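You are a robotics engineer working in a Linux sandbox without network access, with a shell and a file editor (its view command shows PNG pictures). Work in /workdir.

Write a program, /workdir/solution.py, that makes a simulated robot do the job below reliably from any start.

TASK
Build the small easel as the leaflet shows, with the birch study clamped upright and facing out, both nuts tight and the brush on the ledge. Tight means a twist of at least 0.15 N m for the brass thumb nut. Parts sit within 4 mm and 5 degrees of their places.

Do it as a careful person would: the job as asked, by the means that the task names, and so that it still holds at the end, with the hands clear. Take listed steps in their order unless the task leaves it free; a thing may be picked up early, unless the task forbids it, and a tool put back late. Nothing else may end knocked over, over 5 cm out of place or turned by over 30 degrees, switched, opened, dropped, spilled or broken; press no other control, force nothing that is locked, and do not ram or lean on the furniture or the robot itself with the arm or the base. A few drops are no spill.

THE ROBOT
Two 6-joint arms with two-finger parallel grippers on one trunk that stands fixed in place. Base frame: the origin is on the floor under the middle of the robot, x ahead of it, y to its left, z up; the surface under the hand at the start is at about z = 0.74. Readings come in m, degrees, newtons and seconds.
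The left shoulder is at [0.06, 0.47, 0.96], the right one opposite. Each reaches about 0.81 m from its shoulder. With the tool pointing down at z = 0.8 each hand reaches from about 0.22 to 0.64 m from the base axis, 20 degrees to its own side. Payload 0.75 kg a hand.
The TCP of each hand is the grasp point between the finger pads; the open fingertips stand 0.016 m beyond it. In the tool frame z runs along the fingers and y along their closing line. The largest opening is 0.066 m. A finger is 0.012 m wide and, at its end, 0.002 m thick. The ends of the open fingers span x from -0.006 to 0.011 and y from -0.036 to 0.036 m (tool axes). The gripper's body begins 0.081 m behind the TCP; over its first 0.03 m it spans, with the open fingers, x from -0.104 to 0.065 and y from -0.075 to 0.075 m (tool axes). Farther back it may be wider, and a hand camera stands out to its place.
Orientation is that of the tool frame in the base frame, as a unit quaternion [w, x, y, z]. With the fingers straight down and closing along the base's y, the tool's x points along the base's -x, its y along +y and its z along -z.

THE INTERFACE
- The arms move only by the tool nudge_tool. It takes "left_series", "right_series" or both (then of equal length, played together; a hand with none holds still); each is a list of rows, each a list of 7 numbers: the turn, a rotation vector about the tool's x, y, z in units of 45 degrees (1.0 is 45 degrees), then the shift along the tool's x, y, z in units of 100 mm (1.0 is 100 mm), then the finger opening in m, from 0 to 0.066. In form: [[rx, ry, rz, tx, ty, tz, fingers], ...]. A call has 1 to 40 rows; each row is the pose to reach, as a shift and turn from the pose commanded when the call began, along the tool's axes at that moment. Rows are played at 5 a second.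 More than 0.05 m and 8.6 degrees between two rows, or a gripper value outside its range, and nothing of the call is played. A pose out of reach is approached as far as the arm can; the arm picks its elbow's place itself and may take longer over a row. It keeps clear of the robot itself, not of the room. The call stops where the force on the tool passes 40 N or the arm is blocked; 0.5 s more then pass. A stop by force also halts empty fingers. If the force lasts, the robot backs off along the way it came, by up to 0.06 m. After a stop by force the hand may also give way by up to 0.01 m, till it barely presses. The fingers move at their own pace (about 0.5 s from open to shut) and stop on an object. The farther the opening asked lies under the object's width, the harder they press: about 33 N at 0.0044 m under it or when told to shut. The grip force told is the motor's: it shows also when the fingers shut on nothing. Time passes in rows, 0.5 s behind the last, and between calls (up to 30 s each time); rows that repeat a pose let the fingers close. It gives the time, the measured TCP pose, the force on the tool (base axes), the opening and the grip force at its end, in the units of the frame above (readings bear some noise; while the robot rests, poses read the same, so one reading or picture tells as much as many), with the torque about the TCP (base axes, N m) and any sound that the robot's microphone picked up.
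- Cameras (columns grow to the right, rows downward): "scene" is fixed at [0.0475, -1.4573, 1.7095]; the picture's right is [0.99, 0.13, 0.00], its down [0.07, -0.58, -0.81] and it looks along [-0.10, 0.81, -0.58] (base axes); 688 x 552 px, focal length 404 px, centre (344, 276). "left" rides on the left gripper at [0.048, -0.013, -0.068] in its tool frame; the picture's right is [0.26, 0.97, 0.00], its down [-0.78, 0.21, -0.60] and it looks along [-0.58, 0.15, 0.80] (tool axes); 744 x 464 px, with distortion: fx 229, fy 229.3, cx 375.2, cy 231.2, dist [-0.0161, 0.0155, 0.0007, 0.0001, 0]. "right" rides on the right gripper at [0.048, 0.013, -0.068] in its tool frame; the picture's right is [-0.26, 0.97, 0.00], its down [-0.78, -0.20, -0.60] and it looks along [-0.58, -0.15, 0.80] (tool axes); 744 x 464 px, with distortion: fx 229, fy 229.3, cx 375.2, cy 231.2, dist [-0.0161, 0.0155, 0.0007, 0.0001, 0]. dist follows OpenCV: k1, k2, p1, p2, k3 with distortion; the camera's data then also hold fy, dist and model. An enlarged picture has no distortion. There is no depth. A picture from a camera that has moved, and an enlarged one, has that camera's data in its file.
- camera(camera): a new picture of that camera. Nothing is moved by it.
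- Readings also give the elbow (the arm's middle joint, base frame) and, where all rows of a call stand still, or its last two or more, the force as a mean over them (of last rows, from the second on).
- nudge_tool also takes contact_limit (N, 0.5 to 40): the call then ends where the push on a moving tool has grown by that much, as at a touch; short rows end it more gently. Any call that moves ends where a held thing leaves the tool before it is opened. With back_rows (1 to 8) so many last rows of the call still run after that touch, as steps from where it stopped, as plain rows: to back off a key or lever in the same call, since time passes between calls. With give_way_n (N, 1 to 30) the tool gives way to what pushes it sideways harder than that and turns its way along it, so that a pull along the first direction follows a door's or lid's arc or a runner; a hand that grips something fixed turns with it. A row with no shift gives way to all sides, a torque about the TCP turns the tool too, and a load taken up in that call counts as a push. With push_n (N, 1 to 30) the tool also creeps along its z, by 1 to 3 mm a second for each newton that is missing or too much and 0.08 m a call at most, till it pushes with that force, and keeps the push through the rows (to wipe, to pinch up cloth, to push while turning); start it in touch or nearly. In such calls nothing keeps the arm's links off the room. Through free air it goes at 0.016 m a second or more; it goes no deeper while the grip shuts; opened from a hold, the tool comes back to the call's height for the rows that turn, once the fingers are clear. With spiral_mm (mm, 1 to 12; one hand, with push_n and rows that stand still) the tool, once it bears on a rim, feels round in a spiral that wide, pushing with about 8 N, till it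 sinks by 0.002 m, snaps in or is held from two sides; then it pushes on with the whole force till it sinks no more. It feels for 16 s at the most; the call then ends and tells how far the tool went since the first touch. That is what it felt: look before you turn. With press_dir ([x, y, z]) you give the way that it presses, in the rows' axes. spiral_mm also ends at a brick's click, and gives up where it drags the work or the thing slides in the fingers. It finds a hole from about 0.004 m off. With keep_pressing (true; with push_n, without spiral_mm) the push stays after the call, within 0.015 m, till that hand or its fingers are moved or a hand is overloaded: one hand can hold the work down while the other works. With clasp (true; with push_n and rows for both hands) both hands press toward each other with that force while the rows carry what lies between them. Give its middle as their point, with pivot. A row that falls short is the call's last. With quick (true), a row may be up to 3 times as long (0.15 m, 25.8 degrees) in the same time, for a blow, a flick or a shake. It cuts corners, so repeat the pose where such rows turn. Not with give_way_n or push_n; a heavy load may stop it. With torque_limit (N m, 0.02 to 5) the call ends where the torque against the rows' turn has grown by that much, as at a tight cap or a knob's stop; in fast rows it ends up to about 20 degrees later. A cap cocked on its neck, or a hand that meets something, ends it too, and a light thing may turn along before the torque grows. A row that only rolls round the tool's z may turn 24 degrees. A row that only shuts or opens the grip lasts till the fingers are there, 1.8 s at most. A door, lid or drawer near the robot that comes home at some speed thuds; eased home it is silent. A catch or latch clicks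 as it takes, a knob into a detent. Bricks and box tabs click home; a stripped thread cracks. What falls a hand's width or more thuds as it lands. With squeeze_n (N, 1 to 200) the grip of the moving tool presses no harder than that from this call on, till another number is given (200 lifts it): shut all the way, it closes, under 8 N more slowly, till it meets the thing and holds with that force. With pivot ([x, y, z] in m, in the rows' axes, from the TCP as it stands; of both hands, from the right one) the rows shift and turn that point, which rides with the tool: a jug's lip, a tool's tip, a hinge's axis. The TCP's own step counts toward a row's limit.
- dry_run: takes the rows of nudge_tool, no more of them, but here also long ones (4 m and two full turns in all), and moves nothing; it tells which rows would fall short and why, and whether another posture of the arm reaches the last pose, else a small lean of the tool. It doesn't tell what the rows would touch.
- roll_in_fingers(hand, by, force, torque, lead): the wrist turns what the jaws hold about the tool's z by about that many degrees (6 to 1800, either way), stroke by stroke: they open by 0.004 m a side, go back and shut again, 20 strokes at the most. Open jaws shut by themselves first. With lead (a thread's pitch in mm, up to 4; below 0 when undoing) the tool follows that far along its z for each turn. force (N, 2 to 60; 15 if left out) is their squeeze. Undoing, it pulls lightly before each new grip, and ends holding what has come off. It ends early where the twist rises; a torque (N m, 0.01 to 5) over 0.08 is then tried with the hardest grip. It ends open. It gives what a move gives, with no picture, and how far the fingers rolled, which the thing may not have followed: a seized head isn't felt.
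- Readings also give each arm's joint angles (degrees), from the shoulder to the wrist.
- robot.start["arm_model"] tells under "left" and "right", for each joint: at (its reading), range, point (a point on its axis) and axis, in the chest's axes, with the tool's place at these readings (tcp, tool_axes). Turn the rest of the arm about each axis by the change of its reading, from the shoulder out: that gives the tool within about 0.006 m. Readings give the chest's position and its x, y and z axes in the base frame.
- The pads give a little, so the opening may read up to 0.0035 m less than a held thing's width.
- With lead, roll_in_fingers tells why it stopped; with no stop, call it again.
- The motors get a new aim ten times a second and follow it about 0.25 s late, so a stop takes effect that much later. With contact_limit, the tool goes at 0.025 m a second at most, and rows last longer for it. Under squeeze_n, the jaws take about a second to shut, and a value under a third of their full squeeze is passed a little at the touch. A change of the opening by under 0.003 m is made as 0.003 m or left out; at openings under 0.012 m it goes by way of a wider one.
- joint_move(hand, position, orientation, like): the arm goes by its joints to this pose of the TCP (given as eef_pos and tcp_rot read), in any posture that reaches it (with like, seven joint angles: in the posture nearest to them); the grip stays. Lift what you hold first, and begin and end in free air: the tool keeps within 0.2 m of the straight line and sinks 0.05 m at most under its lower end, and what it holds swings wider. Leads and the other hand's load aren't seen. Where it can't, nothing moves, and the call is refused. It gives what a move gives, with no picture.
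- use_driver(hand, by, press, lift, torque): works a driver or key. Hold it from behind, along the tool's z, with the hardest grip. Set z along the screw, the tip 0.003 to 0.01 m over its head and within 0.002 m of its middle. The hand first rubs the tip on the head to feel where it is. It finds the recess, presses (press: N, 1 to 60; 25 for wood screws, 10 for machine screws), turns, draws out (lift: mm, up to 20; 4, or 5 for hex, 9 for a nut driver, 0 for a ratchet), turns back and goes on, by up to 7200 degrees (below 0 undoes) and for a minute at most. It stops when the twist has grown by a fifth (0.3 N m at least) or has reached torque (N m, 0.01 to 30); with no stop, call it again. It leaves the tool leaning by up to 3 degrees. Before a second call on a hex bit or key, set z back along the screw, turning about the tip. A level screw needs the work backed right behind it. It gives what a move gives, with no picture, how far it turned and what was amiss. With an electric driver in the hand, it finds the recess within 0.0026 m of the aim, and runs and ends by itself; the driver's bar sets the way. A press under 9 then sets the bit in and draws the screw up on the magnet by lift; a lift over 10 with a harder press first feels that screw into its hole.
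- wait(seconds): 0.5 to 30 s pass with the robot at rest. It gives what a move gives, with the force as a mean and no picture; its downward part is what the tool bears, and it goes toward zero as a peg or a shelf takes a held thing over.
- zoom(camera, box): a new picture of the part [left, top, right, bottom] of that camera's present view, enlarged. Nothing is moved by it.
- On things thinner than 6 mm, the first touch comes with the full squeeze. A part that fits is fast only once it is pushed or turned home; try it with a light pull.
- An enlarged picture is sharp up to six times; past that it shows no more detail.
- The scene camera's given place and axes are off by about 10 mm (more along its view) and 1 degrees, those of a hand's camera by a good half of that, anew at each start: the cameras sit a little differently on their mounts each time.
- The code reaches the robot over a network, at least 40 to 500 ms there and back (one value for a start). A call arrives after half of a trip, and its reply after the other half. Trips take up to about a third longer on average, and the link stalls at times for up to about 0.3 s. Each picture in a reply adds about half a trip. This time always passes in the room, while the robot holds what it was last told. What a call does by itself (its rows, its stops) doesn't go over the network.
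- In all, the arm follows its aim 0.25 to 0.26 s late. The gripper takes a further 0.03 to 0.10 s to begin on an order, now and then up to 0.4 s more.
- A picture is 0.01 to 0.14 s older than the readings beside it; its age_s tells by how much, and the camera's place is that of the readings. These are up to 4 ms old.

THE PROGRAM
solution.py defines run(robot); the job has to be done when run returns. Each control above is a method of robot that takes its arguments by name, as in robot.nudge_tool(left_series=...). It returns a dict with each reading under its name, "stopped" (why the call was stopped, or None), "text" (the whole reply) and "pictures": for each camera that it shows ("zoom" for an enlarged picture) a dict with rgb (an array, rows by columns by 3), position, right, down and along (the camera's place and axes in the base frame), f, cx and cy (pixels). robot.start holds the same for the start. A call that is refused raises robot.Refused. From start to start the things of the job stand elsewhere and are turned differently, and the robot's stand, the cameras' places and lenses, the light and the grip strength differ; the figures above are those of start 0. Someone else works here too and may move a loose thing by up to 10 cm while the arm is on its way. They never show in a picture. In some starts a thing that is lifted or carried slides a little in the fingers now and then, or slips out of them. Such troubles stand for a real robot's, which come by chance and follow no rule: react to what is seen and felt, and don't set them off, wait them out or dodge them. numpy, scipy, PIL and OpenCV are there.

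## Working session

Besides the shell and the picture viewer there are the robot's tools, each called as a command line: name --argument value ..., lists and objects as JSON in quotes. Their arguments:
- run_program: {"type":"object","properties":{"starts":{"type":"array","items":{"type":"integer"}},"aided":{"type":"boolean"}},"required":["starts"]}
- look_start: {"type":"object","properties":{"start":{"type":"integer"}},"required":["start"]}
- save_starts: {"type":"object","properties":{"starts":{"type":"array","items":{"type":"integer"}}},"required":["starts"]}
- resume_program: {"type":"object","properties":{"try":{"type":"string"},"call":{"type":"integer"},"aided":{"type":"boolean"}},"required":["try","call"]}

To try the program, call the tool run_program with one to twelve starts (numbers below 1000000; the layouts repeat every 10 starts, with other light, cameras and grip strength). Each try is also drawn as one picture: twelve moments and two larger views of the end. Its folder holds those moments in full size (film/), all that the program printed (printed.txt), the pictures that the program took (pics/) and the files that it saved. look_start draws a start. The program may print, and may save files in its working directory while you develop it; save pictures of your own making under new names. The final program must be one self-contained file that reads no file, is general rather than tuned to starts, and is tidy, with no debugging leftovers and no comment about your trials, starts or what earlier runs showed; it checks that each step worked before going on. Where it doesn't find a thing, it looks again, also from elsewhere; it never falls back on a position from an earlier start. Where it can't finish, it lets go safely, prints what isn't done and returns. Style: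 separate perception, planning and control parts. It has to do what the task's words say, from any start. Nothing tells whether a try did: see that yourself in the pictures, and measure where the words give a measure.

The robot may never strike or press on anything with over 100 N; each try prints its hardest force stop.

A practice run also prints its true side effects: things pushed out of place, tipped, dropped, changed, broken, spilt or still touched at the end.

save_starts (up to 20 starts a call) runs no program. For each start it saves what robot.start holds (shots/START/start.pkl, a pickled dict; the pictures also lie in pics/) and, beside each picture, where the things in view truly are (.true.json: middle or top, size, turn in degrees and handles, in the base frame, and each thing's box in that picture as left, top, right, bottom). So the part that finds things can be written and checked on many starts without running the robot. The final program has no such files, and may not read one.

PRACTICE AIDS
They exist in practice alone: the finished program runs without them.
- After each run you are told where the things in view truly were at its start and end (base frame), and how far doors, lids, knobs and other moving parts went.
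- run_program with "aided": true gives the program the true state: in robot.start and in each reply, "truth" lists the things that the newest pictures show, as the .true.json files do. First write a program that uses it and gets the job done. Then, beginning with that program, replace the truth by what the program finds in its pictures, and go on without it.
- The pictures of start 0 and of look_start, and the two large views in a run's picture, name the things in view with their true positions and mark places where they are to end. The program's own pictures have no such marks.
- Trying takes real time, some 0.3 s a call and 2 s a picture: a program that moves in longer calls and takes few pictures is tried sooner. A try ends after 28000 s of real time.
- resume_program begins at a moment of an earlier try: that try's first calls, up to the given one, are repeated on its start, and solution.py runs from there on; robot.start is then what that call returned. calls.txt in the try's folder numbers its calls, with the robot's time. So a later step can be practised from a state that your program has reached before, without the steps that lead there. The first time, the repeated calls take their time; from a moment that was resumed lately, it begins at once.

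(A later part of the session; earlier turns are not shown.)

View /workdir/pics/m3.png

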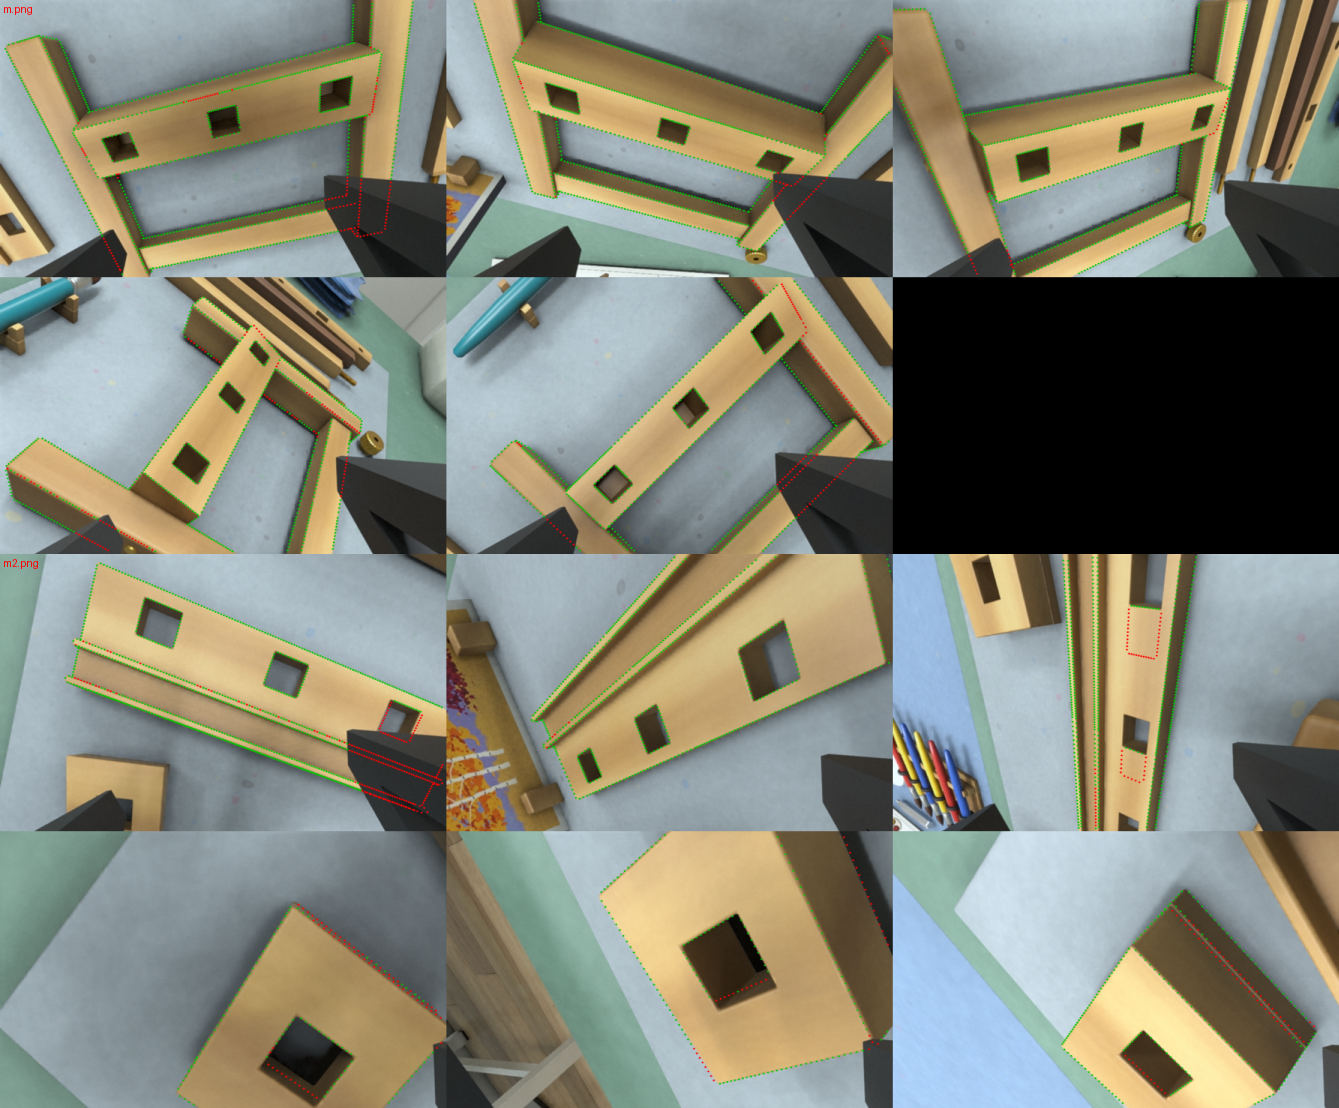

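```bash
cd /workdir && ls -la . src dev runs && cat src/a_geometry.py src/b_shape.py
```

```text
.:
total 44
drwxr-xr-x  8 agent agent 4096 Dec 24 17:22 .
drwxr-xr-x 22 root  root  4096 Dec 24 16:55 ..
drwxr-xr-x  2 agent agent 4096 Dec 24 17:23 dev
drwxr-xr-x  2 agent agent 4096 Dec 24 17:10 pics
drwxr-xr-x 16 agent agent 4096 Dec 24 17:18 runs
drwxr-xr-x 12 agent agent 4096 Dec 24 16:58 shots
-rw-r--r--  1 agent agent 7062 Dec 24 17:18 solution.py
drwxr-xr-x  2 agent agent 4096 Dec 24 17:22 src
drwxr-xr-x  3 agent agent 4096 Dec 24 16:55 start0

dev:
total 56
drwxr-xr-x 2 agent agent 4096 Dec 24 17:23 .
drwxr-xr-x 8 agent agent 4096 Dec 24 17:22 ..
-rw-r--r-- 1 agent agent 2636 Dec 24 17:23 ba.py
-rw-r--r-- 1 agent agent 1075 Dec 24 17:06 e1.py
-rw-r--r-- 1 agent agent 1706 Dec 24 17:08 e2.py
-rw-r--r-- 1 agent agent  887 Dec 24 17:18 e3.py
-rw-r--r-- 1 agent agent 2137 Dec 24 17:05 kin.py
-rw-r--r-- 1 agent agent 1418 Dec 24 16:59 lib0.py
-rw-r--r-- 1 agent agent 4038 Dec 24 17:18 lib1.py
-rw-r--r-- 1 agent agent  588 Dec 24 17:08 mont.py
-rw-r--r-- 1 agent agent 1204 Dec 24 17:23 p.json
-rw-r--r-- 1 agent agent 3665 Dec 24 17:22 parts_p.py
-rw-r--r-- 1 agent agent  687 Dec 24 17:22 t1.py
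-rw-r--r-- 1 agent agent  697 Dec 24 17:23 t2.py

runs:
total 64
drwxr-xr-x 16 agent agent 4096 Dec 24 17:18 .
drwxr-xr-x  8 agent agent 4096 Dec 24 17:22 ..
drwxr-xr-x  4 agent agent 4096 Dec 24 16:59 002_start0
drwxr-xr-x  4 agent agent 4096 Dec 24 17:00 003_start0
drwxr-xr-x  4 agent agent 4096 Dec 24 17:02 004_start1
drwxr-xr-x  4 agent agent 4096 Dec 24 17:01 004_start2
drwxr-xr-x  4 agent agent 4096 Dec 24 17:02 004_start3
drwxr-xr-x  4 agent agent 4096 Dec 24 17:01 004_start4
drwxr-xr-x  4 agent agent 4096 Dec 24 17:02 004_start5
drwxr-xr-x  4 agent agent 4096 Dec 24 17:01 004_start6
drwxr-xr-x  4 agent agent 4096 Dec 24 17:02 004_start7
drwxr-xr-x  4 agent agent 4096 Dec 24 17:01 004_start8
drwxr-xr-x  4 agent agent 4096 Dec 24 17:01 004_start9
drwxr-xr-x  4 agent agent 4096 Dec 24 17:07 005_start5
drwxr-xr-x  4 agent agent 4096 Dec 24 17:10 006_start5
drwxr-xr-x  4 agent agent 4096 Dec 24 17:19 007_start5

src:
total 32
drwxr-xr-x 2 agent agent  4096 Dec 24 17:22 .
drwxr-xr-x 8 agent agent  4096 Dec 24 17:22 ..
-rw-r--r-- 1 agent agent  2634 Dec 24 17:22 a_geometry.py
-rw-r--r-- 1 agent agent  6816 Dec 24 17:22 b_shape.py
-rw-r--r-- 1 agent agent 11891 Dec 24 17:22 c_edges.py
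import cv2
import numpy as np
from scipy.spatial.transform import Rotation

# ============================================================================
# GEOMETRY. Lengths are in metres and angles in degrees. A pose is a 4 x 4
# matrix. A twist is (shift, rotation vector in radians) in the pose's own axes.
# ============================================================================

EX, EY, EZ = np.eye(3)


def unit(v):
    v = np.asarray(v, float)
    return v / np.maximum(np.linalg.norm(v, axis=-1, keepdims=True), 1e-12)


def shift(x=0.0, y=0.0, z=0.0):
    m = np.eye(4)
    m[:3, 3] = x, y, z
    return m


def pose(rotation, position):
    m = np.eye(4)
    m[:3, :3], m[:3, 3] = rotation[:3, :3], position
    return m


def skew(v):
    return np.array([[0, -v[2], v[1]], [v[2], 0, -v[0]], [-v[1], v[0], 0.0]])


def turn(vector):
    """The pose that turns by a rotation vector."""
    m = np.eye(4)
    m[:3, :3] = cv2.Rodrigues(np.radians(np.asarray(vector, float)))[0]
    return m


def rx(angle):
    return turn(EX * angle)


def ry(angle):
    return turn(EY * angle)


def rz(angle):
    return turn(EZ * angle)


def turn_of(m):
    """The rotation vector of a pose."""
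    return Rotation.from_matrix(m[:3, :3]).as_rotvec(degrees=True)


def inv(m):
    return pose(m[:3, :3].T, -m[:3, :3].T @ m[:3, 3])


def apply(m, points):
    return np.asarray(points, float) @ m[:3, :3].T + m[:3, 3]


def from_twist(twist):
    return pose(turn(np.degrees(twist[3:])), twist[:3])


def to_twist(m):
    return np.r_[m[:3, 3], np.radians(turn_of(m))]


def adjoint(m):
    """Carries a twist from the axes of m into those of its parent."""
    a = np.zeros((6, 6))
    a[:3, :3] = a[3:, 3:] = m[:3, :3]
    a[:3, 3:] = skew(m[:3, 3]) @ m[:3, :3]
    return a


def spread(millimetres, degrees):
    """Covariance of a twist from standard deviations (one or three of each)."""
    return np.diag(np.r_[np.ones(3) * millimetres / 1000, np.radians(np.ones(3) * degrees)] ** 2)


def angle_between(a, b):
    return float(np.degrees(np.arccos(np.clip(unit(a) @ unit(b), -1, 1))))


def apart(a, b):
    """Distance and angle between two poses."""
    cosine = (np.trace(a[:3, :3].T @ b[:3, :3]) - 1) / 2
    return float(np.linalg.norm(a[:3, 3] - b[:3, 3])), float(np.degrees(np.arccos(np.clip(cosine, -1, 1))))


def blend(a, b, share):
    """The pose part of the way from a to b."""
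    return pose(a @ turn(turn_of(inv(a) @ b) * share), a[:3, 3] + (b - a)[:3, 3] * share)


def heading(m):
    return float(np.degrees(np.arctan2(m[1, 0], m[0, 0])))


def wrap(angle):
    return (angle + 180.0) % 360.0 - 180.0


# ============================================================================
# SHAPES of the easel's parts and of the robot's hand
# ============================================================================


class Shape:
    """Convex solids, and points along their edges. Builders take millimetres."""

    def __init__(self, material, pitch=1.5):
        self.material, self.pitch = material, pitch / 1000
        self.solids, self.corners, self.rows = [], [], []

    def line(self, frame, a, b, first, second, radius=0.0, side=0, slack=0.12):
        """An edge between two faces' normals, or one side (1 or -1) of a round rod."""
        a, b = apply(frame, np.array([a, b]) / 1000)
        first, second = np.array([first, second]) @ frame[:3, :3].T
        count = max(1, int(np.linalg.norm(b - a) / self.pitch - 0.5))
        inset = 0 if side else radius / 1000 * (first + second) / (1 + first @ second)
        points = a - inset + (b - a) * ((np.arange(count) + 1.0) / (count + 1))[:, None]
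        facts = np.r_[unit(b - a), first, second, radius / 1000, side, (slack + 0.12 * radius * (not side)) / 1000]
        self.rows.append(np.c_[points, np.tile(facts, (count, 1)), np.arange(count)])

    def solid(self, corners, planes):
        centre = corners.mean(axis=0)
        self.solids.append((planes, centre, np.linalg.norm(corners - centre, axis=1).max()))
        self.corners.append(corners)

    def loft(self, sections, frame=np.eye(4), radius=0.3, edges=True, slack=0.12):
        """A convex solid through rectangles (z, x0, x1, y0, y1)."""
        rings = np.array([[(x0, y0, z), (x1, y0, z), (x1, y1, z), (x0, y1, z)] for z, x0, x1, y0, y1 in sections], float)
        faces = unit(np.cross(np.roll(rings, -1, axis=1)[:-1] - rings[:-1], rings[1:] - rings[:-1]))
        normals = np.vstack([faces.reshape(-1, 3), -EZ, EZ]) @ frame[:3, :3].T
        corners = apply(frame, rings.reshape(-1, 3) / 1000)
        self.solid(corners, np.c_[normals, (corners @ normals.T).max(axis=0) - (0.25 + 0.45 * radius) / 1000])
        if edges:
            layers = np.vstack([[[-EZ] * 4], faces, [[EZ] * 4]])
            for level, ring in enumerate(rings):
                for k in range(4):
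                    if level in (0, len(rings) - 1):
                        self.line(frame, ring[k], ring[(k + 1) % 4], layers[level, k], layers[level + 1, k], radius, 0, slack)
                    if level:
                        self.line(frame, rings[level - 1, k], ring[k], layers[level, k], layers[level, k - 1], radius, 0, slack)
        return self

    def box(self, x, y, z, **options):
        return self.loft([(z[0], *x, *y), (z[1], *x, *y)], **options)

    def rim(self, outline, z, up, frame=np.eye(4), hole=True, slack=0.12):
        """The rim of a hole, or of a disc, in a face that looks up (1) or down (-1)."""
        start = len(self.rows)
        for a, b in zip(outline, np.roll(outline, -1, axis=0)):
            wall = unit([b[1] - a[1], a[0] - b[0], 0]) * (-1 if hole else 1)
            self.line(frame, [*a, z], [*b, z], EZ * up, wall, slack=slack)
        if len(outline) > 4:
            arcs = np.array_split(np.vstack(self.rows[start:]), 4)
            self.rows[start:] = [np.c_[arc[:, :-1], np.arange(len(arc))] for arc in arcs]
        return self

    def rod(self, profile, frame=np.eye(4), edges=True, slack=0.15):
        """A round solid through circles (z, radius)."""
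        around = np.c_[circle(1, 12), np.zeros(12)]
        normals = np.vstack([around, -EZ, EZ]) @ frame[:3, :3].T
        for (z0, r0), (z1, r1) in zip(profile, profile[1:]):
            rings = [around * min(r0, r1) + EZ * z for z in (z0, z1)]
            corners = apply(frame, np.vstack(rings) / 1000)
            self.solid(corners, np.c_[normals, (corners @ normals.T).max(axis=0) - 0.0003 - min(r0, r1) * 5e-5])
            for side in (1, -1) if edges else ():
                self.line(frame, (0, 0, z0), (0, 0, z1), EX, EY, r0, side, slack)
                row = self.rows[-1]
                row[:, 12] = np.linspace(r0, r1, len(row) + 2)[1:-1] / 1000
        return self

    def done(self):
        """Drops the edge points at which two solids join, and packs the rest."""
        rows = np.vstack(self.rows) if self.rows else np.zeros((0, 16))
        edge = np.repeat(np.arange(len(self.rows)), [len(row) for row in self.rows]).astype(int)
        keep = np.ones(len(rows), bool)
        for out, back in ((rows[:, 6:9], rows[:, 9:12]), (rows[:, 9:12], rows[:, 6:9])):
            probe = rows[:, :3] + out * (rows[:, 12:13] + 0.0015) - back * 0.001
            for planes, _, _ in self.solids:
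                inside = (probe @ planes[:, :3].T < planes[:, 3]).all(axis=1)
                own = ((rows[:, :3] - (out + back) * 0.001) @ planes[:, :3].T < planes[:, 3]).all(axis=1)
                keep &= ~inside | own | (rows[:, 13] != 0)
        self.keep = keep
        rows, self.edge = rows[keep], edge[keep]
        self.point, self.direction, self.first, self.second = np.split(rows[:, :12], 4, axis=1)
        self.radius, self.side, self.slack, self.rank = rows[:, 12], rows[:, 13], rows[:, 14], rows[:, 15].astype(int)
        return self

    def solids_at(self, place, grow=0.0):
        result = []
        for planes, centre, radius in self.solids:
            normals = planes[:, :3] @ place[:3, :3].T
            result.append((np.c_[normals, planes[:, 3] + normals @ place[:3, 3] + grow], apply(place, centre), radius + 2 * grow))
        return result

    def contour(self, eye):
        """Seen from eye: the edge points, their outward sides, which are silhouettes, which show."""
        sight = unit(eye - self.point)
        first, second = (np.einsum("ij,ij->i", sight, normal) for normal in (self.first, self.second))
        round_rod = self.side != 0
        against_air = (np.minimum(first, second) < 0.03) | round_rod
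        across, middle = unit(np.cross(sight, self.direction)), unit(self.first + self.second)
        sign = np.where(round_rod, self.side, np.sign(np.einsum("ij,ij->i", across, middle)))
        outward = np.where(against_air[:, None], across * sign[:, None], middle)
        seen = (np.maximum(first, second) > 0.08) | round_rod
        seen &= np.abs(np.einsum("ij,ij->i", sight, self.direction)) < 0.97
        if self.material in ("finger", "board"):
            seen &= against_air
        return self.point + outward * self.radius[:, None], outward, against_air, seen


def rectangle(x, y, half_x, half_y):
    return np.array([(-1, -1), (1, -1), (1, 1), (-1, 1)]) * (half_x, half_y) + (x, y)


def circle(radius, count, y=0.0):
    angles = np.arange(count) * 2 * np.pi / count
    return np.c_[np.cos(angles) * radius, np.sin(angles) * radius + y]


def span(half, middle=0.0):
    return middle - half, middle + half
```

```bash
cd /workdir && cat src/c_edges.py && cat dev/kin.py dev/lib1.py
```

```text
# ============================================================================
# PERCEPTION 1: fitting a shape's edges to a picture
# ============================================================================


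def ramp(value, low, high):
    return np.clip((value - low) / (high - low), 0.0, 1.0)


class Picture:
    """An undistorted picture with its pinhole model."""

    def __init__(self, data, tint=(0.0, 0.0)):
        rgb = np.ascontiguousarray(data["rgb"])
        self.f, self.centre = float(data["f"]), np.array([data["cx"], data["cy"]], float)
        if "dist" in data:
            given = np.array([[self.f, 0, data["cx"]], [0, data["fy"], data["cy"]], [0, 0, 1]])
            wanted = np.array([[self.f, 0, data["cx"]], [0, self.f, data["cy"]], [0, 0, 1]])
            rgb = cv2.undistort(rgb, given, np.array(data["dist"], float), None, wanted)
        self.centre -= 0.5
        self.rgb = cv2.GaussianBlur(rgb.astype(np.float32), (0, 0), 0.7)
        self.size = np.array(rgb.shape[1::-1])
        self.tint = np.array(tint, float)
        self.black = 0.25 * float(np.percentile(self.rgb[::4, ::4].max(axis=2), 90))

    def project(self, points):
        return points[..., :2] / np.maximum(points[..., 2:], 1e-4) * self.f + self.centre

    def contains(self, pixels, margin=0):
        return np.all((pixels >= margin) & (pixels <= self.size - 1 - margin), axis=-1)

    def sample(self, pixels):
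        """Colours at a two-dimensional array of pixels."""
        return cv2.remap(self.rgb, pixels.astype(np.float32), None, cv2.INTER_LINEAR, borderMode=cv2.BORDER_REPLICATE)

    def hues(self, colours):
        """Warmth and greenness, both zero for the work board's grey."""
        red, green, blue = np.moveaxis(np.log(colours + 6.0), -1, 0)
        return red - blue - self.tint[0], green - (red + blue) / 2 - self.tint[1]

    def looks_like(self, material, colours):
        """How well colours suit a material, from 0 to 1."""
        warmth, greenness = self.hues(colours)
        lit = ramp(colours.max(axis=-1), 0.6 * self.black, 1.3 * self.black)
        if material == "wood":
            return ramp(warmth, 0.18, 0.36)
        if material == "brass":
            return np.maximum(ramp(warmth, 0.2, 0.4), ramp(colours.min(axis=-1), 235, 250))
        if material == "teal":
            return ramp(-warmth, 0.2, 0.45) * ramp(greenness, 0.03, 0.15)
        if material == "board":
            return ramp(-np.abs(warmth), -0.25, -0.13) * ramp(-np.abs(greenness), -0.12, -0.07) * lit
        if material == "finger":
            return ramp(-colours.max(axis=-1), -2.4 * self.black, -1.4 * self.black) * ramp(-np.abs(warmth), -0.6, -0.4)
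        if material == "robot":
            return (1 - lit) * ramp(-warmth, -0.45, -0.3)
        return np.ones_like(warmth)


def hidden(points, solids):
    """Which points (camera axes) lie behind one of the convex solids (planes, camera axes)."""
    result = np.zeros(len(points), bool)
    for planes, centre, radius in solids:
        along = np.clip(points @ centre / np.einsum("ij,ij->i", points, points), 0, 1)
        near = np.flatnonzero(~result & (np.linalg.norm(points * along[:, None] - centre, axis=1) < radius))
        if len(near):
            rate = points[near] @ planes[:, :3].T
            rate[np.abs(rate) < 1e-9] = 1e-9
            reach = planes[:, 3] / rate
            enter = np.where(rate < 0, reach, 0.0).max(axis=1)
            leave = np.where(rate > 0, reach, 1.0).min(axis=1)
            result[near] = enter < leave
    return result


class Outline:
    """The edge points of a shape that a picture should show, at one pose of the shape."""

    def __init__(self, picture, shape, place, others=(), spacing=4.0):
        self.picture, self.shape = picture, shape
        eye = inv(place)[:3, 3]
        local, outward, against_air, seen = shape.contour(eye)
        points = apply(place, local)
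        pixels = picture.project(points)
        ahead = picture.project(points + shape.direction @ place[:3, :3].T * 1e-4) - pixels
        pace = np.linalg.norm(ahead, axis=1) * shape.pitch / 1e-4
        stride = np.maximum(1, np.round(spacing / np.maximum(pace, 0.05))).astype(int)
        seen &= (points[:, 2] > 0.012) & picture.contains(pixels, 4) & (shape.rank % stride == stride // 2)
        index = np.flatnonzero(seen)
        index = index[~hidden(points[index], list(others) + shape.solids_at(place))]
        self.index, self.pixels, self.points = index, pixels[index], points[index]
        self.against_air, self.edge = against_air[index], shape.edge[index]
        self.tangent = unit(ahead[index])
        normal = self.tangent[:, ::-1] * [1, -1]
        out = picture.project(self.points + outward[index] @ place[:3, :3].T * 1e-4) - self.pixels
        self.normal = normal * np.where(np.einsum("ij,ij->i", normal, out) < 0, -1, 1)[:, None]
        depth = self.points[:, 2:]
        slope = np.c_[self.normal, -np.einsum("ij,ij->i", self.normal, self.points[:, :2] / depth)]
        slope = (slope * picture.f / depth) @ place[:3, :3]
        self.jacobian = np.c_[slope, np.cross(local[index], slope)]
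        self.scale = picture.f / depth[:, 0]

    def __len__(self):
        return len(self.index)

    def search(self, reach, keep=4):
        """Finds the best steps in colour within reach pixels across each point."""
        picture, offsets = self.picture, np.arange(-reach - 4, reach + 5)
        line = self.pixels[:, None] + offsets[None, :, None] * self.normal[:, None]
        colours = sum(picture.sample(line + s * self.tangent[:, None]) for s in (-1.5, 0, 1.5)) / 3
        change = colours[:, 2:] - colours[:, :-2]
        grey = change.mean(axis=2)
        size = np.sqrt(grey ** 2 + 1.5 * ((change - grey[..., None]) ** 2).sum(axis=2))
        before, here, after = size[:, 2:-4], size[:, 3:-3], size[:, 4:-2]
        inner = (colours[:, 1:-7] + colours[:, 2:-6]) / 2
        outer = (colours[:, 6:-2] + colours[:, 7:-1]) / 2
        contrast = here / (colours[:, 4:-4].mean(axis=2) + 30)
        score = ramp(contrast, 0.02, 0.09) * (0.75 + 0.25 * ramp(contrast, 0.09, 0.3))
        score *= (here >= before) & (here > after) & picture.contains(line[:, 4:-4], 2)
        material = self.shape.material
        inside, outside = picture.looks_like(material, inner), picture.looks_like(material, outer)
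        if material == "finger":
            score *= inside * ramp(outer.mean(axis=2) / (inner.mean(axis=2) + 3), 1.15, 1.6)
        elif material != "any":
            beyond = 0.1 if material == "board" else 0.55
            score *= inside * np.where(self.against_air[:, None], 1 - (1 - beyond) * outside, 0.4 + 0.6 * outside)
        if material not in ("finger", "any"):
            score *= 1 - 0.7 * picture.looks_like("robot", outer)
        fine = 0.5 * (before - after) / np.minimum(before - 2 * here + after, -1e-6)
        best = np.argsort(-score, axis=1)[:, :keep]
        self.offset = np.take_along_axis(offsets[4:-4] + np.clip(fine, -0.5, 0.5), best, axis=1)
        self.score = np.take_along_axis(score, best, axis=1)
        return self

    def match(self, twist, tolerance):
        """For each point the nearest step's offset, and how well it agrees."""
        miss = self.offset - (self.jacobian @ twist)[:, None]
        width = np.hypot(tolerance, self.scale * self.shape.slack[self.index])[:, None]
        agree = self.score * np.exp(-0.5 * (miss / width) ** 2)
        best = agree.argmax(axis=1)[:, None]
        return np.take_along_axis(self.offset, best, axis=1)[:, 0], np.take_along_axis(agree, best, axis=1)[:, 0]

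    def weights(self, agree):
        """Inverse variances; the points of one edge share its error."""
        count = np.bincount(self.edge, agree)[self.edge]
        shared = 0.25 ** 2 + (self.scale * self.shape.slack[self.index]) ** 2
        return agree / (0.5 ** 2 + count * shared)

    def guesses(self, root, reach, rng):
        """Twists that explain the steps well, drawn from the covariance root @ root.T."""
        basis, grid = self.jacobian @ root, np.arange(-reach, reach + 1)
        rows = np.arange(len(self))[:: max(1, len(self) // 160)]
        basis, miss = basis[rows], self.offset[rows, :, None] - grid
        width = max(1.5, reach / 8)
        trials = rng.normal(size=(2500, 6)) * 1.2
        trials[0] = 0
        curvature = basis.T @ basis / len(rows)
        while True:
            table = (self.score[rows, :, None] * np.exp(-0.5 * (miss / width) ** 2)).max(axis=1)
            table[:, [0, -1]] = 0
            at = np.clip(np.rint(trials @ basis.T), -reach, reach).astype(int) + reach
            value = table[np.arange(len(rows)), at].mean(axis=1) - 0.004 * (trials ** 2).sum(axis=1)
            order = np.argsort(-value)[:300]
            moves, leaders = trials[order] @ basis.T, []
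            free = np.ones(len(order), bool)
            while free.any() and len(leaders) < 12:
                first = np.flatnonzero(free)[0]
                leaders.append(trials[order[first]])
                free &= np.sqrt(((moves - moves[first]) ** 2).mean(axis=1)) > 1.5 * width
            if width <= 1.5:
                return [root @ leader for leader in leaders[:3]]
            step = np.linalg.cholesky(np.linalg.inv(np.eye(6) * 2 + curvature * 4 / width ** 2))
            noise = rng.normal(size=(len(leaders), 150, 6)) @ step.T
            noise[:, 0] = 0
            trials = (np.array(leaders)[:, None] + noise).reshape(-1, 6)
            width = max(1.5, width * 0.65)


class Fit:
    """A shape's pose in a camera's axes, as the edges and a prior guess give it."""

    def __init__(self, picture, shape, prior, covariance, others, start, tolerances):
        self.place, self.quality, self.count, self.value = start, 0.0, 0, -1.0
        stiffness = np.linalg.inv(covariance)
        for tolerance in tolerances:
            self.outline = outline = Outline(picture, shape, self.place, others)
            self.count = len(outline)
            if self.count < 6:
                return
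            outline.search(int(3 + 2 * tolerance))
            back, twist = to_twist(inv(self.place) @ prior), np.zeros(6)
            for _ in range(4):
                offset, agree = outline.match(twist, tolerance)
                weighted = outline.jacobian.T * outline.weights(agree)
                self.information, pull = weighted @ outline.jacobian, weighted @ offset
                twist = np.linalg.solve(self.information + stiffness, pull + stiffness @ back)
            self.place = self.place @ from_twist(twist)
            self.pull = pull - self.information @ twist
        self.agree = outline.match(twist, 1.0)[1]
        self.quality = float(self.agree.mean())
        self.surprise = float((twist - back) @ stiffness @ (twist - back))
        self.value = self.quality - 0.003 * self.surprise


def fit_shape(picture, shape, prior, covariance, others=()):
    """The best Fit near the prior pose, or None where too little of the shape is in view."""
    outline = Outline(picture, shape, prior, others)
    if len(outline) < 8:
        return None
    covariance = covariance + spread(0.02, 0.005)
    root = np.linalg.cholesky(covariance)
    doubt = float(np.percentile(np.linalg.norm(outline.jacobian @ root, axis=1), 80))
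    if doubt < 1.2:
        fits = [Fit(picture, shape, prior, covariance, others, prior, (1.8, 0.9))]
    else:
        reach = int(min(3 * doubt + 4, 70))
        twists = outline.search(reach, keep=6).guesses(root, reach, np.random.default_rng(0))
        steps = (4.0, 2.5, 1.5, 0.9) if doubt > 5 else (2.5, 1.5, 0.9)
        fits = [Fit(picture, shape, prior, covariance, others, prior @ from_twist(t), steps) for t in twists]
    best = max(fits, key=lambda fit: fit.value * min(1.0, fit.count / (0.7 * len(outline))))
    best.doubt = doubt
    return best if best.count >= 6 else None


import numpy as np
from scipy.spatial.transform import Rotation as Rot
np.set_printoptions(precision=4, suppress=True, linewidth=160)
def Rx(a): c,s=np.cos(np.radians(a)),np.sin(np.radians(a)); return np.array([[1,0,0],[0,c,-s],[0,s,c]])
def Ry(a): c,s=np.cos(np.radians(a)),np.sin(np.radians(a)); return np.array([[c,0,s],[0,1,0],[-s,0,c]])
def Rz(a): c,s=np.cos(np.radians(a)),np.sin(np.radians(a)); return np.array([[c,-s,0],[s,c,0],[0,0,1]])
def q2R(q): return Rot.from_quat([q[1],q[2],q[3],q[0]]).as_matrix()
def R2q(R):
    q=Rot.from_matrix(R).as_quat(); return [float(q[3]),float(q[0]),float(q[1]),float(q[2])]
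def rv(v): return Rot.from_rotvec(np.array(v,float),degrees=True).as_matrix()
def lg(R): return Rot.from_matrix(R).as_rotvec(degrees=True)
def T(R=np.eye(3),p=(0,0,0)):
    M=np.eye(4); M[:3,:3]=R; M[:3,3]=p; return M
def inv(M): return T(M[:3,:3].T,-M[:3,:3].T@M[:3,3])
def unit(v): v=np.array(v,float); return v/np.linalg.norm(v)
DOWN=np.diag([-1.,1,-1])
SH={'left':np.array([.06,.47,.96]),'right':np.array([.06,-.47,.96])}
SG={'left':np.array([-1,1,1,-1,1,-1.]),'right':np.ones(6)}
L1=np.hypot(.3,.06); A1=np.degrees(np.arctan2(.06,.3)); L2=.3; L3=.1998
LO=np.array([-175,-104,2,-175,-105,-175.]); HI=np.array([175,70,178,175,126,175.])
def canon(side,q7): return np.array(q7,float)[[0,1,3,4,5,6]]*SG[side]
def fk(side,q):
    R=Rz(q[0]); e=SH[side]+R@Ry(q[1]+A1)@[0,0,L1]; R=R@Ry(q[1]+q[2]); w=e+R[:,2]*L2
    R=R@Rz(q[3])@Ry(q[4])@Rz(q[5]); return T(R,w+R[:,2]*L3)
def ik(side,M):
    w=M[:3,3]-M[:3,2]*L3-SH[side]; d=np.linalg.norm(w)
    if d>L1+L2-1e-4 or d<0.1: return []
    q0=np.degrees(np.arctan2(w[1],w[0])); a=np.degrees(np.arccos(w[2]/d))
    b=np.degrees(np.arccos((L1*L1+d*d-L2*L2)/(2*L1*d))); c=np.degrees(np.arccos((L2*L2+d*d-L1*L1)/(2*L2*d)))
    q1=a-b-A1; q2=a+c-q1
    W=(Rz(q0)@Ry(q1+q2)).T@M[:3,:3]
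    out=[]
    for s in (1,-1):
        q4=s*np.degrees(np.arccos(np.clip(W[2,2],-1,1))); q3=np.degrees(np.arctan2(s*W[1,2],s*W[0,2])); q5=np.degrees(np.arctan2(s*W[2,1],-s*W[2,0]))
        q=np.array([q0,q1,q2,q3,q4,q5])
        if np.all(q>LO) and np.all(q<HI): out.append(q)
    return out
import time, pickle, json
CAMX={'left':T(rv([-31.2,-24,72.4]),[.048,-.013,-.068]),'right':T(rv([-25.7,-33.4,100.8]),[.048,.013,-.068])}
LOG=[]
class Arm:
    def __init__(s,robot,side):
        s.robot=robot; s.side=side; s.read(robot.start); s.C=s.M.copy(); s.w=0.066
    def read(s,r):
        s.M=T(q2R(r[s.side+'_tcp_rot']),r[s.side+'_eef_pos']); s.q=canon(s.side,r[s.side+'_joint angles']); s.r=r
    def near(s,M,q=None):
        q=s.q if q is None else q
        c=ik(s.side,M)
        return min(c,key=lambda a:np.abs(a-q).sum()) if c else None
    def play(s,poses,hold=0,**kw):
        poses=list(poses)+[poses[-1]]*hold
        while poses:
            part,poses=poses[:40],poses[40:]
            rows=[]
            for P in part:
                D=inv(s.C)@P; rows.append([*map(float,lg(D[:3,:3])/45),*map(float,D[:3,3]/.1),float(s.w)])
            r=s.robot.nudge_tool(**{s.side+'_series':rows},**kw); s.read(r); s.C=part[-1]
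            LOG.append(('move',s.side,s.C.copy(),{k:v for k,v in r.items() if k!='pictures'}))
            extra=[l for l in r['text'].split('\n') if not l.startswith(('left_','right_','chest','clock','right joints','left joints'))]
            if r['stopped'] or extra: print('  !',r['stopped'],extra)
            if r['stopped'] or 'out of reach' in r['text']: s.C=s.M.copy(); break
        return r
    def report(s,tag=''):
        qc=s.near(s.C)
        print(tag,s.side,s.C[:3,3],'err',((s.M-s.C)[:3,3]*1000).round(1),lg(s.M[:3,:3]@s.C[:3,:3].T).round(2),'dq',None if qc is None else (s.q-qc).round(1),'F',s.r[s.side+'_ft_force'],'w',s.r[s.side+'_width'])
    def line(s,M,step=0.04,ang=8.0,w=None,**kw):
        if w is not None: s.w=w
        d=M[:3,3]-s.C[:3,3]; v=lg(M[:3,:3]@s.C[:3,:3].T)
        n=max(1,int(np.ceil(max(np.linalg.norm(d)/step,np.linalg.norm(v)/ang))))
        return s.play([T(rv(v*k/n)@s.C[:3,:3],s.C[:3,3]+d*k/n) for k in range(1,n+1)],**kw)
    def joint(s,q,step=0.04,ang=8.0,w=None,**kw):
        if w is not None: s.w=w
        q0=s.near(s.C)
        P=[fk(s.side,q0+(q-q0)*k/200) for k in range(201)]
        c=np.r_[0,np.cumsum([max(np.linalg.norm((b-a)[:3,3])/step,np.linalg.norm(lg(a[:3,:3].T@b[:3,:3]))/ang,np.abs(q-q0).max()/200/12) for a,b in zip(P,P[1:])])]
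        n=max(1,int(np.ceil(c[-1])))
        return s.play([fk(s.side,q0+(q-q0)*np.interp(c[-1]*k/n,c,np.arange(201)/200)) for k in range(1,n+1)],**kw)
    def view_pose(s,target,dist,az,el,pix=(375,130),zmin=0.80,prefer=None):
        """camera at target+dist*dir(az,el); the target at pixel pix"""
        d=np.array([np.cos(np.radians(az))*np.cos(np.radians(el)),np.sin(np.radians(az))*np.cos(np.radians(el)),np.sin(np.radians(el))])
        c=np.array(target)+d*dist; ray=unit([(pix[0]-375)/229,(pix[1]-231)/229,1])
        R0=Rot.align_vectors([-d],[ray])[0].as_matrix(); best=None
        for a in range(0,360,10):
            M=T(rv(d*a)@R0,c)@inv(CAMX[s.side])
            pts=np.array([[0,.036,.016],[0,-.036,.016],[.065,0,-.08],[-.104,0,-.08],[0,.075,-.08],[0,-.075,-.08],[0,0,-.25]])@M[:3,:3].T+M[:3,3]
            if pts[:,2].min()<zmin: continue
            for q in ik(s.side,M):
                if q[4]<15 or q[2]<22 or np.min(np.r_[q-LO,HI-q])<4: continue
                cost=np.abs(q-(s.q if prefer is None else prefer))[3:].sum()
                if best is None or cost<best[0]: best=(cost,q)
        return None if best is None else best[1]
    def shot(s,target=None,size=0.2,tag=''):
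        if target is None: r=s.robot.camera(camera=s.side); p=r['pictures'][s.side]
        else:
            X=inv(s.M@CAMX[s.side])@np.r_[target,1]; u=375+229*X[0]/X[2]; v=231+229*X[1]/X[2]; h=max(229*size/2/X[2],39); w=h*744/464
            w=min(w,371); h=min(h,231); u=np.clip(u,w,743-w); v=np.clip(v,h,463-h)
            r=s.robot.zoom(camera=s.side,box=[int(u-w),int(v-h),int(u+w),int(v+h)]); p=r['pictures']['zoom']
        LOG.append(('pic',s.side,tag,p,s.M.copy(),s.q.copy(),s.r[s.side+'_width'],r.get('truth')))
        return p
def dump(): pickle.dump(LOG,open('log.pkl','wb'))
```

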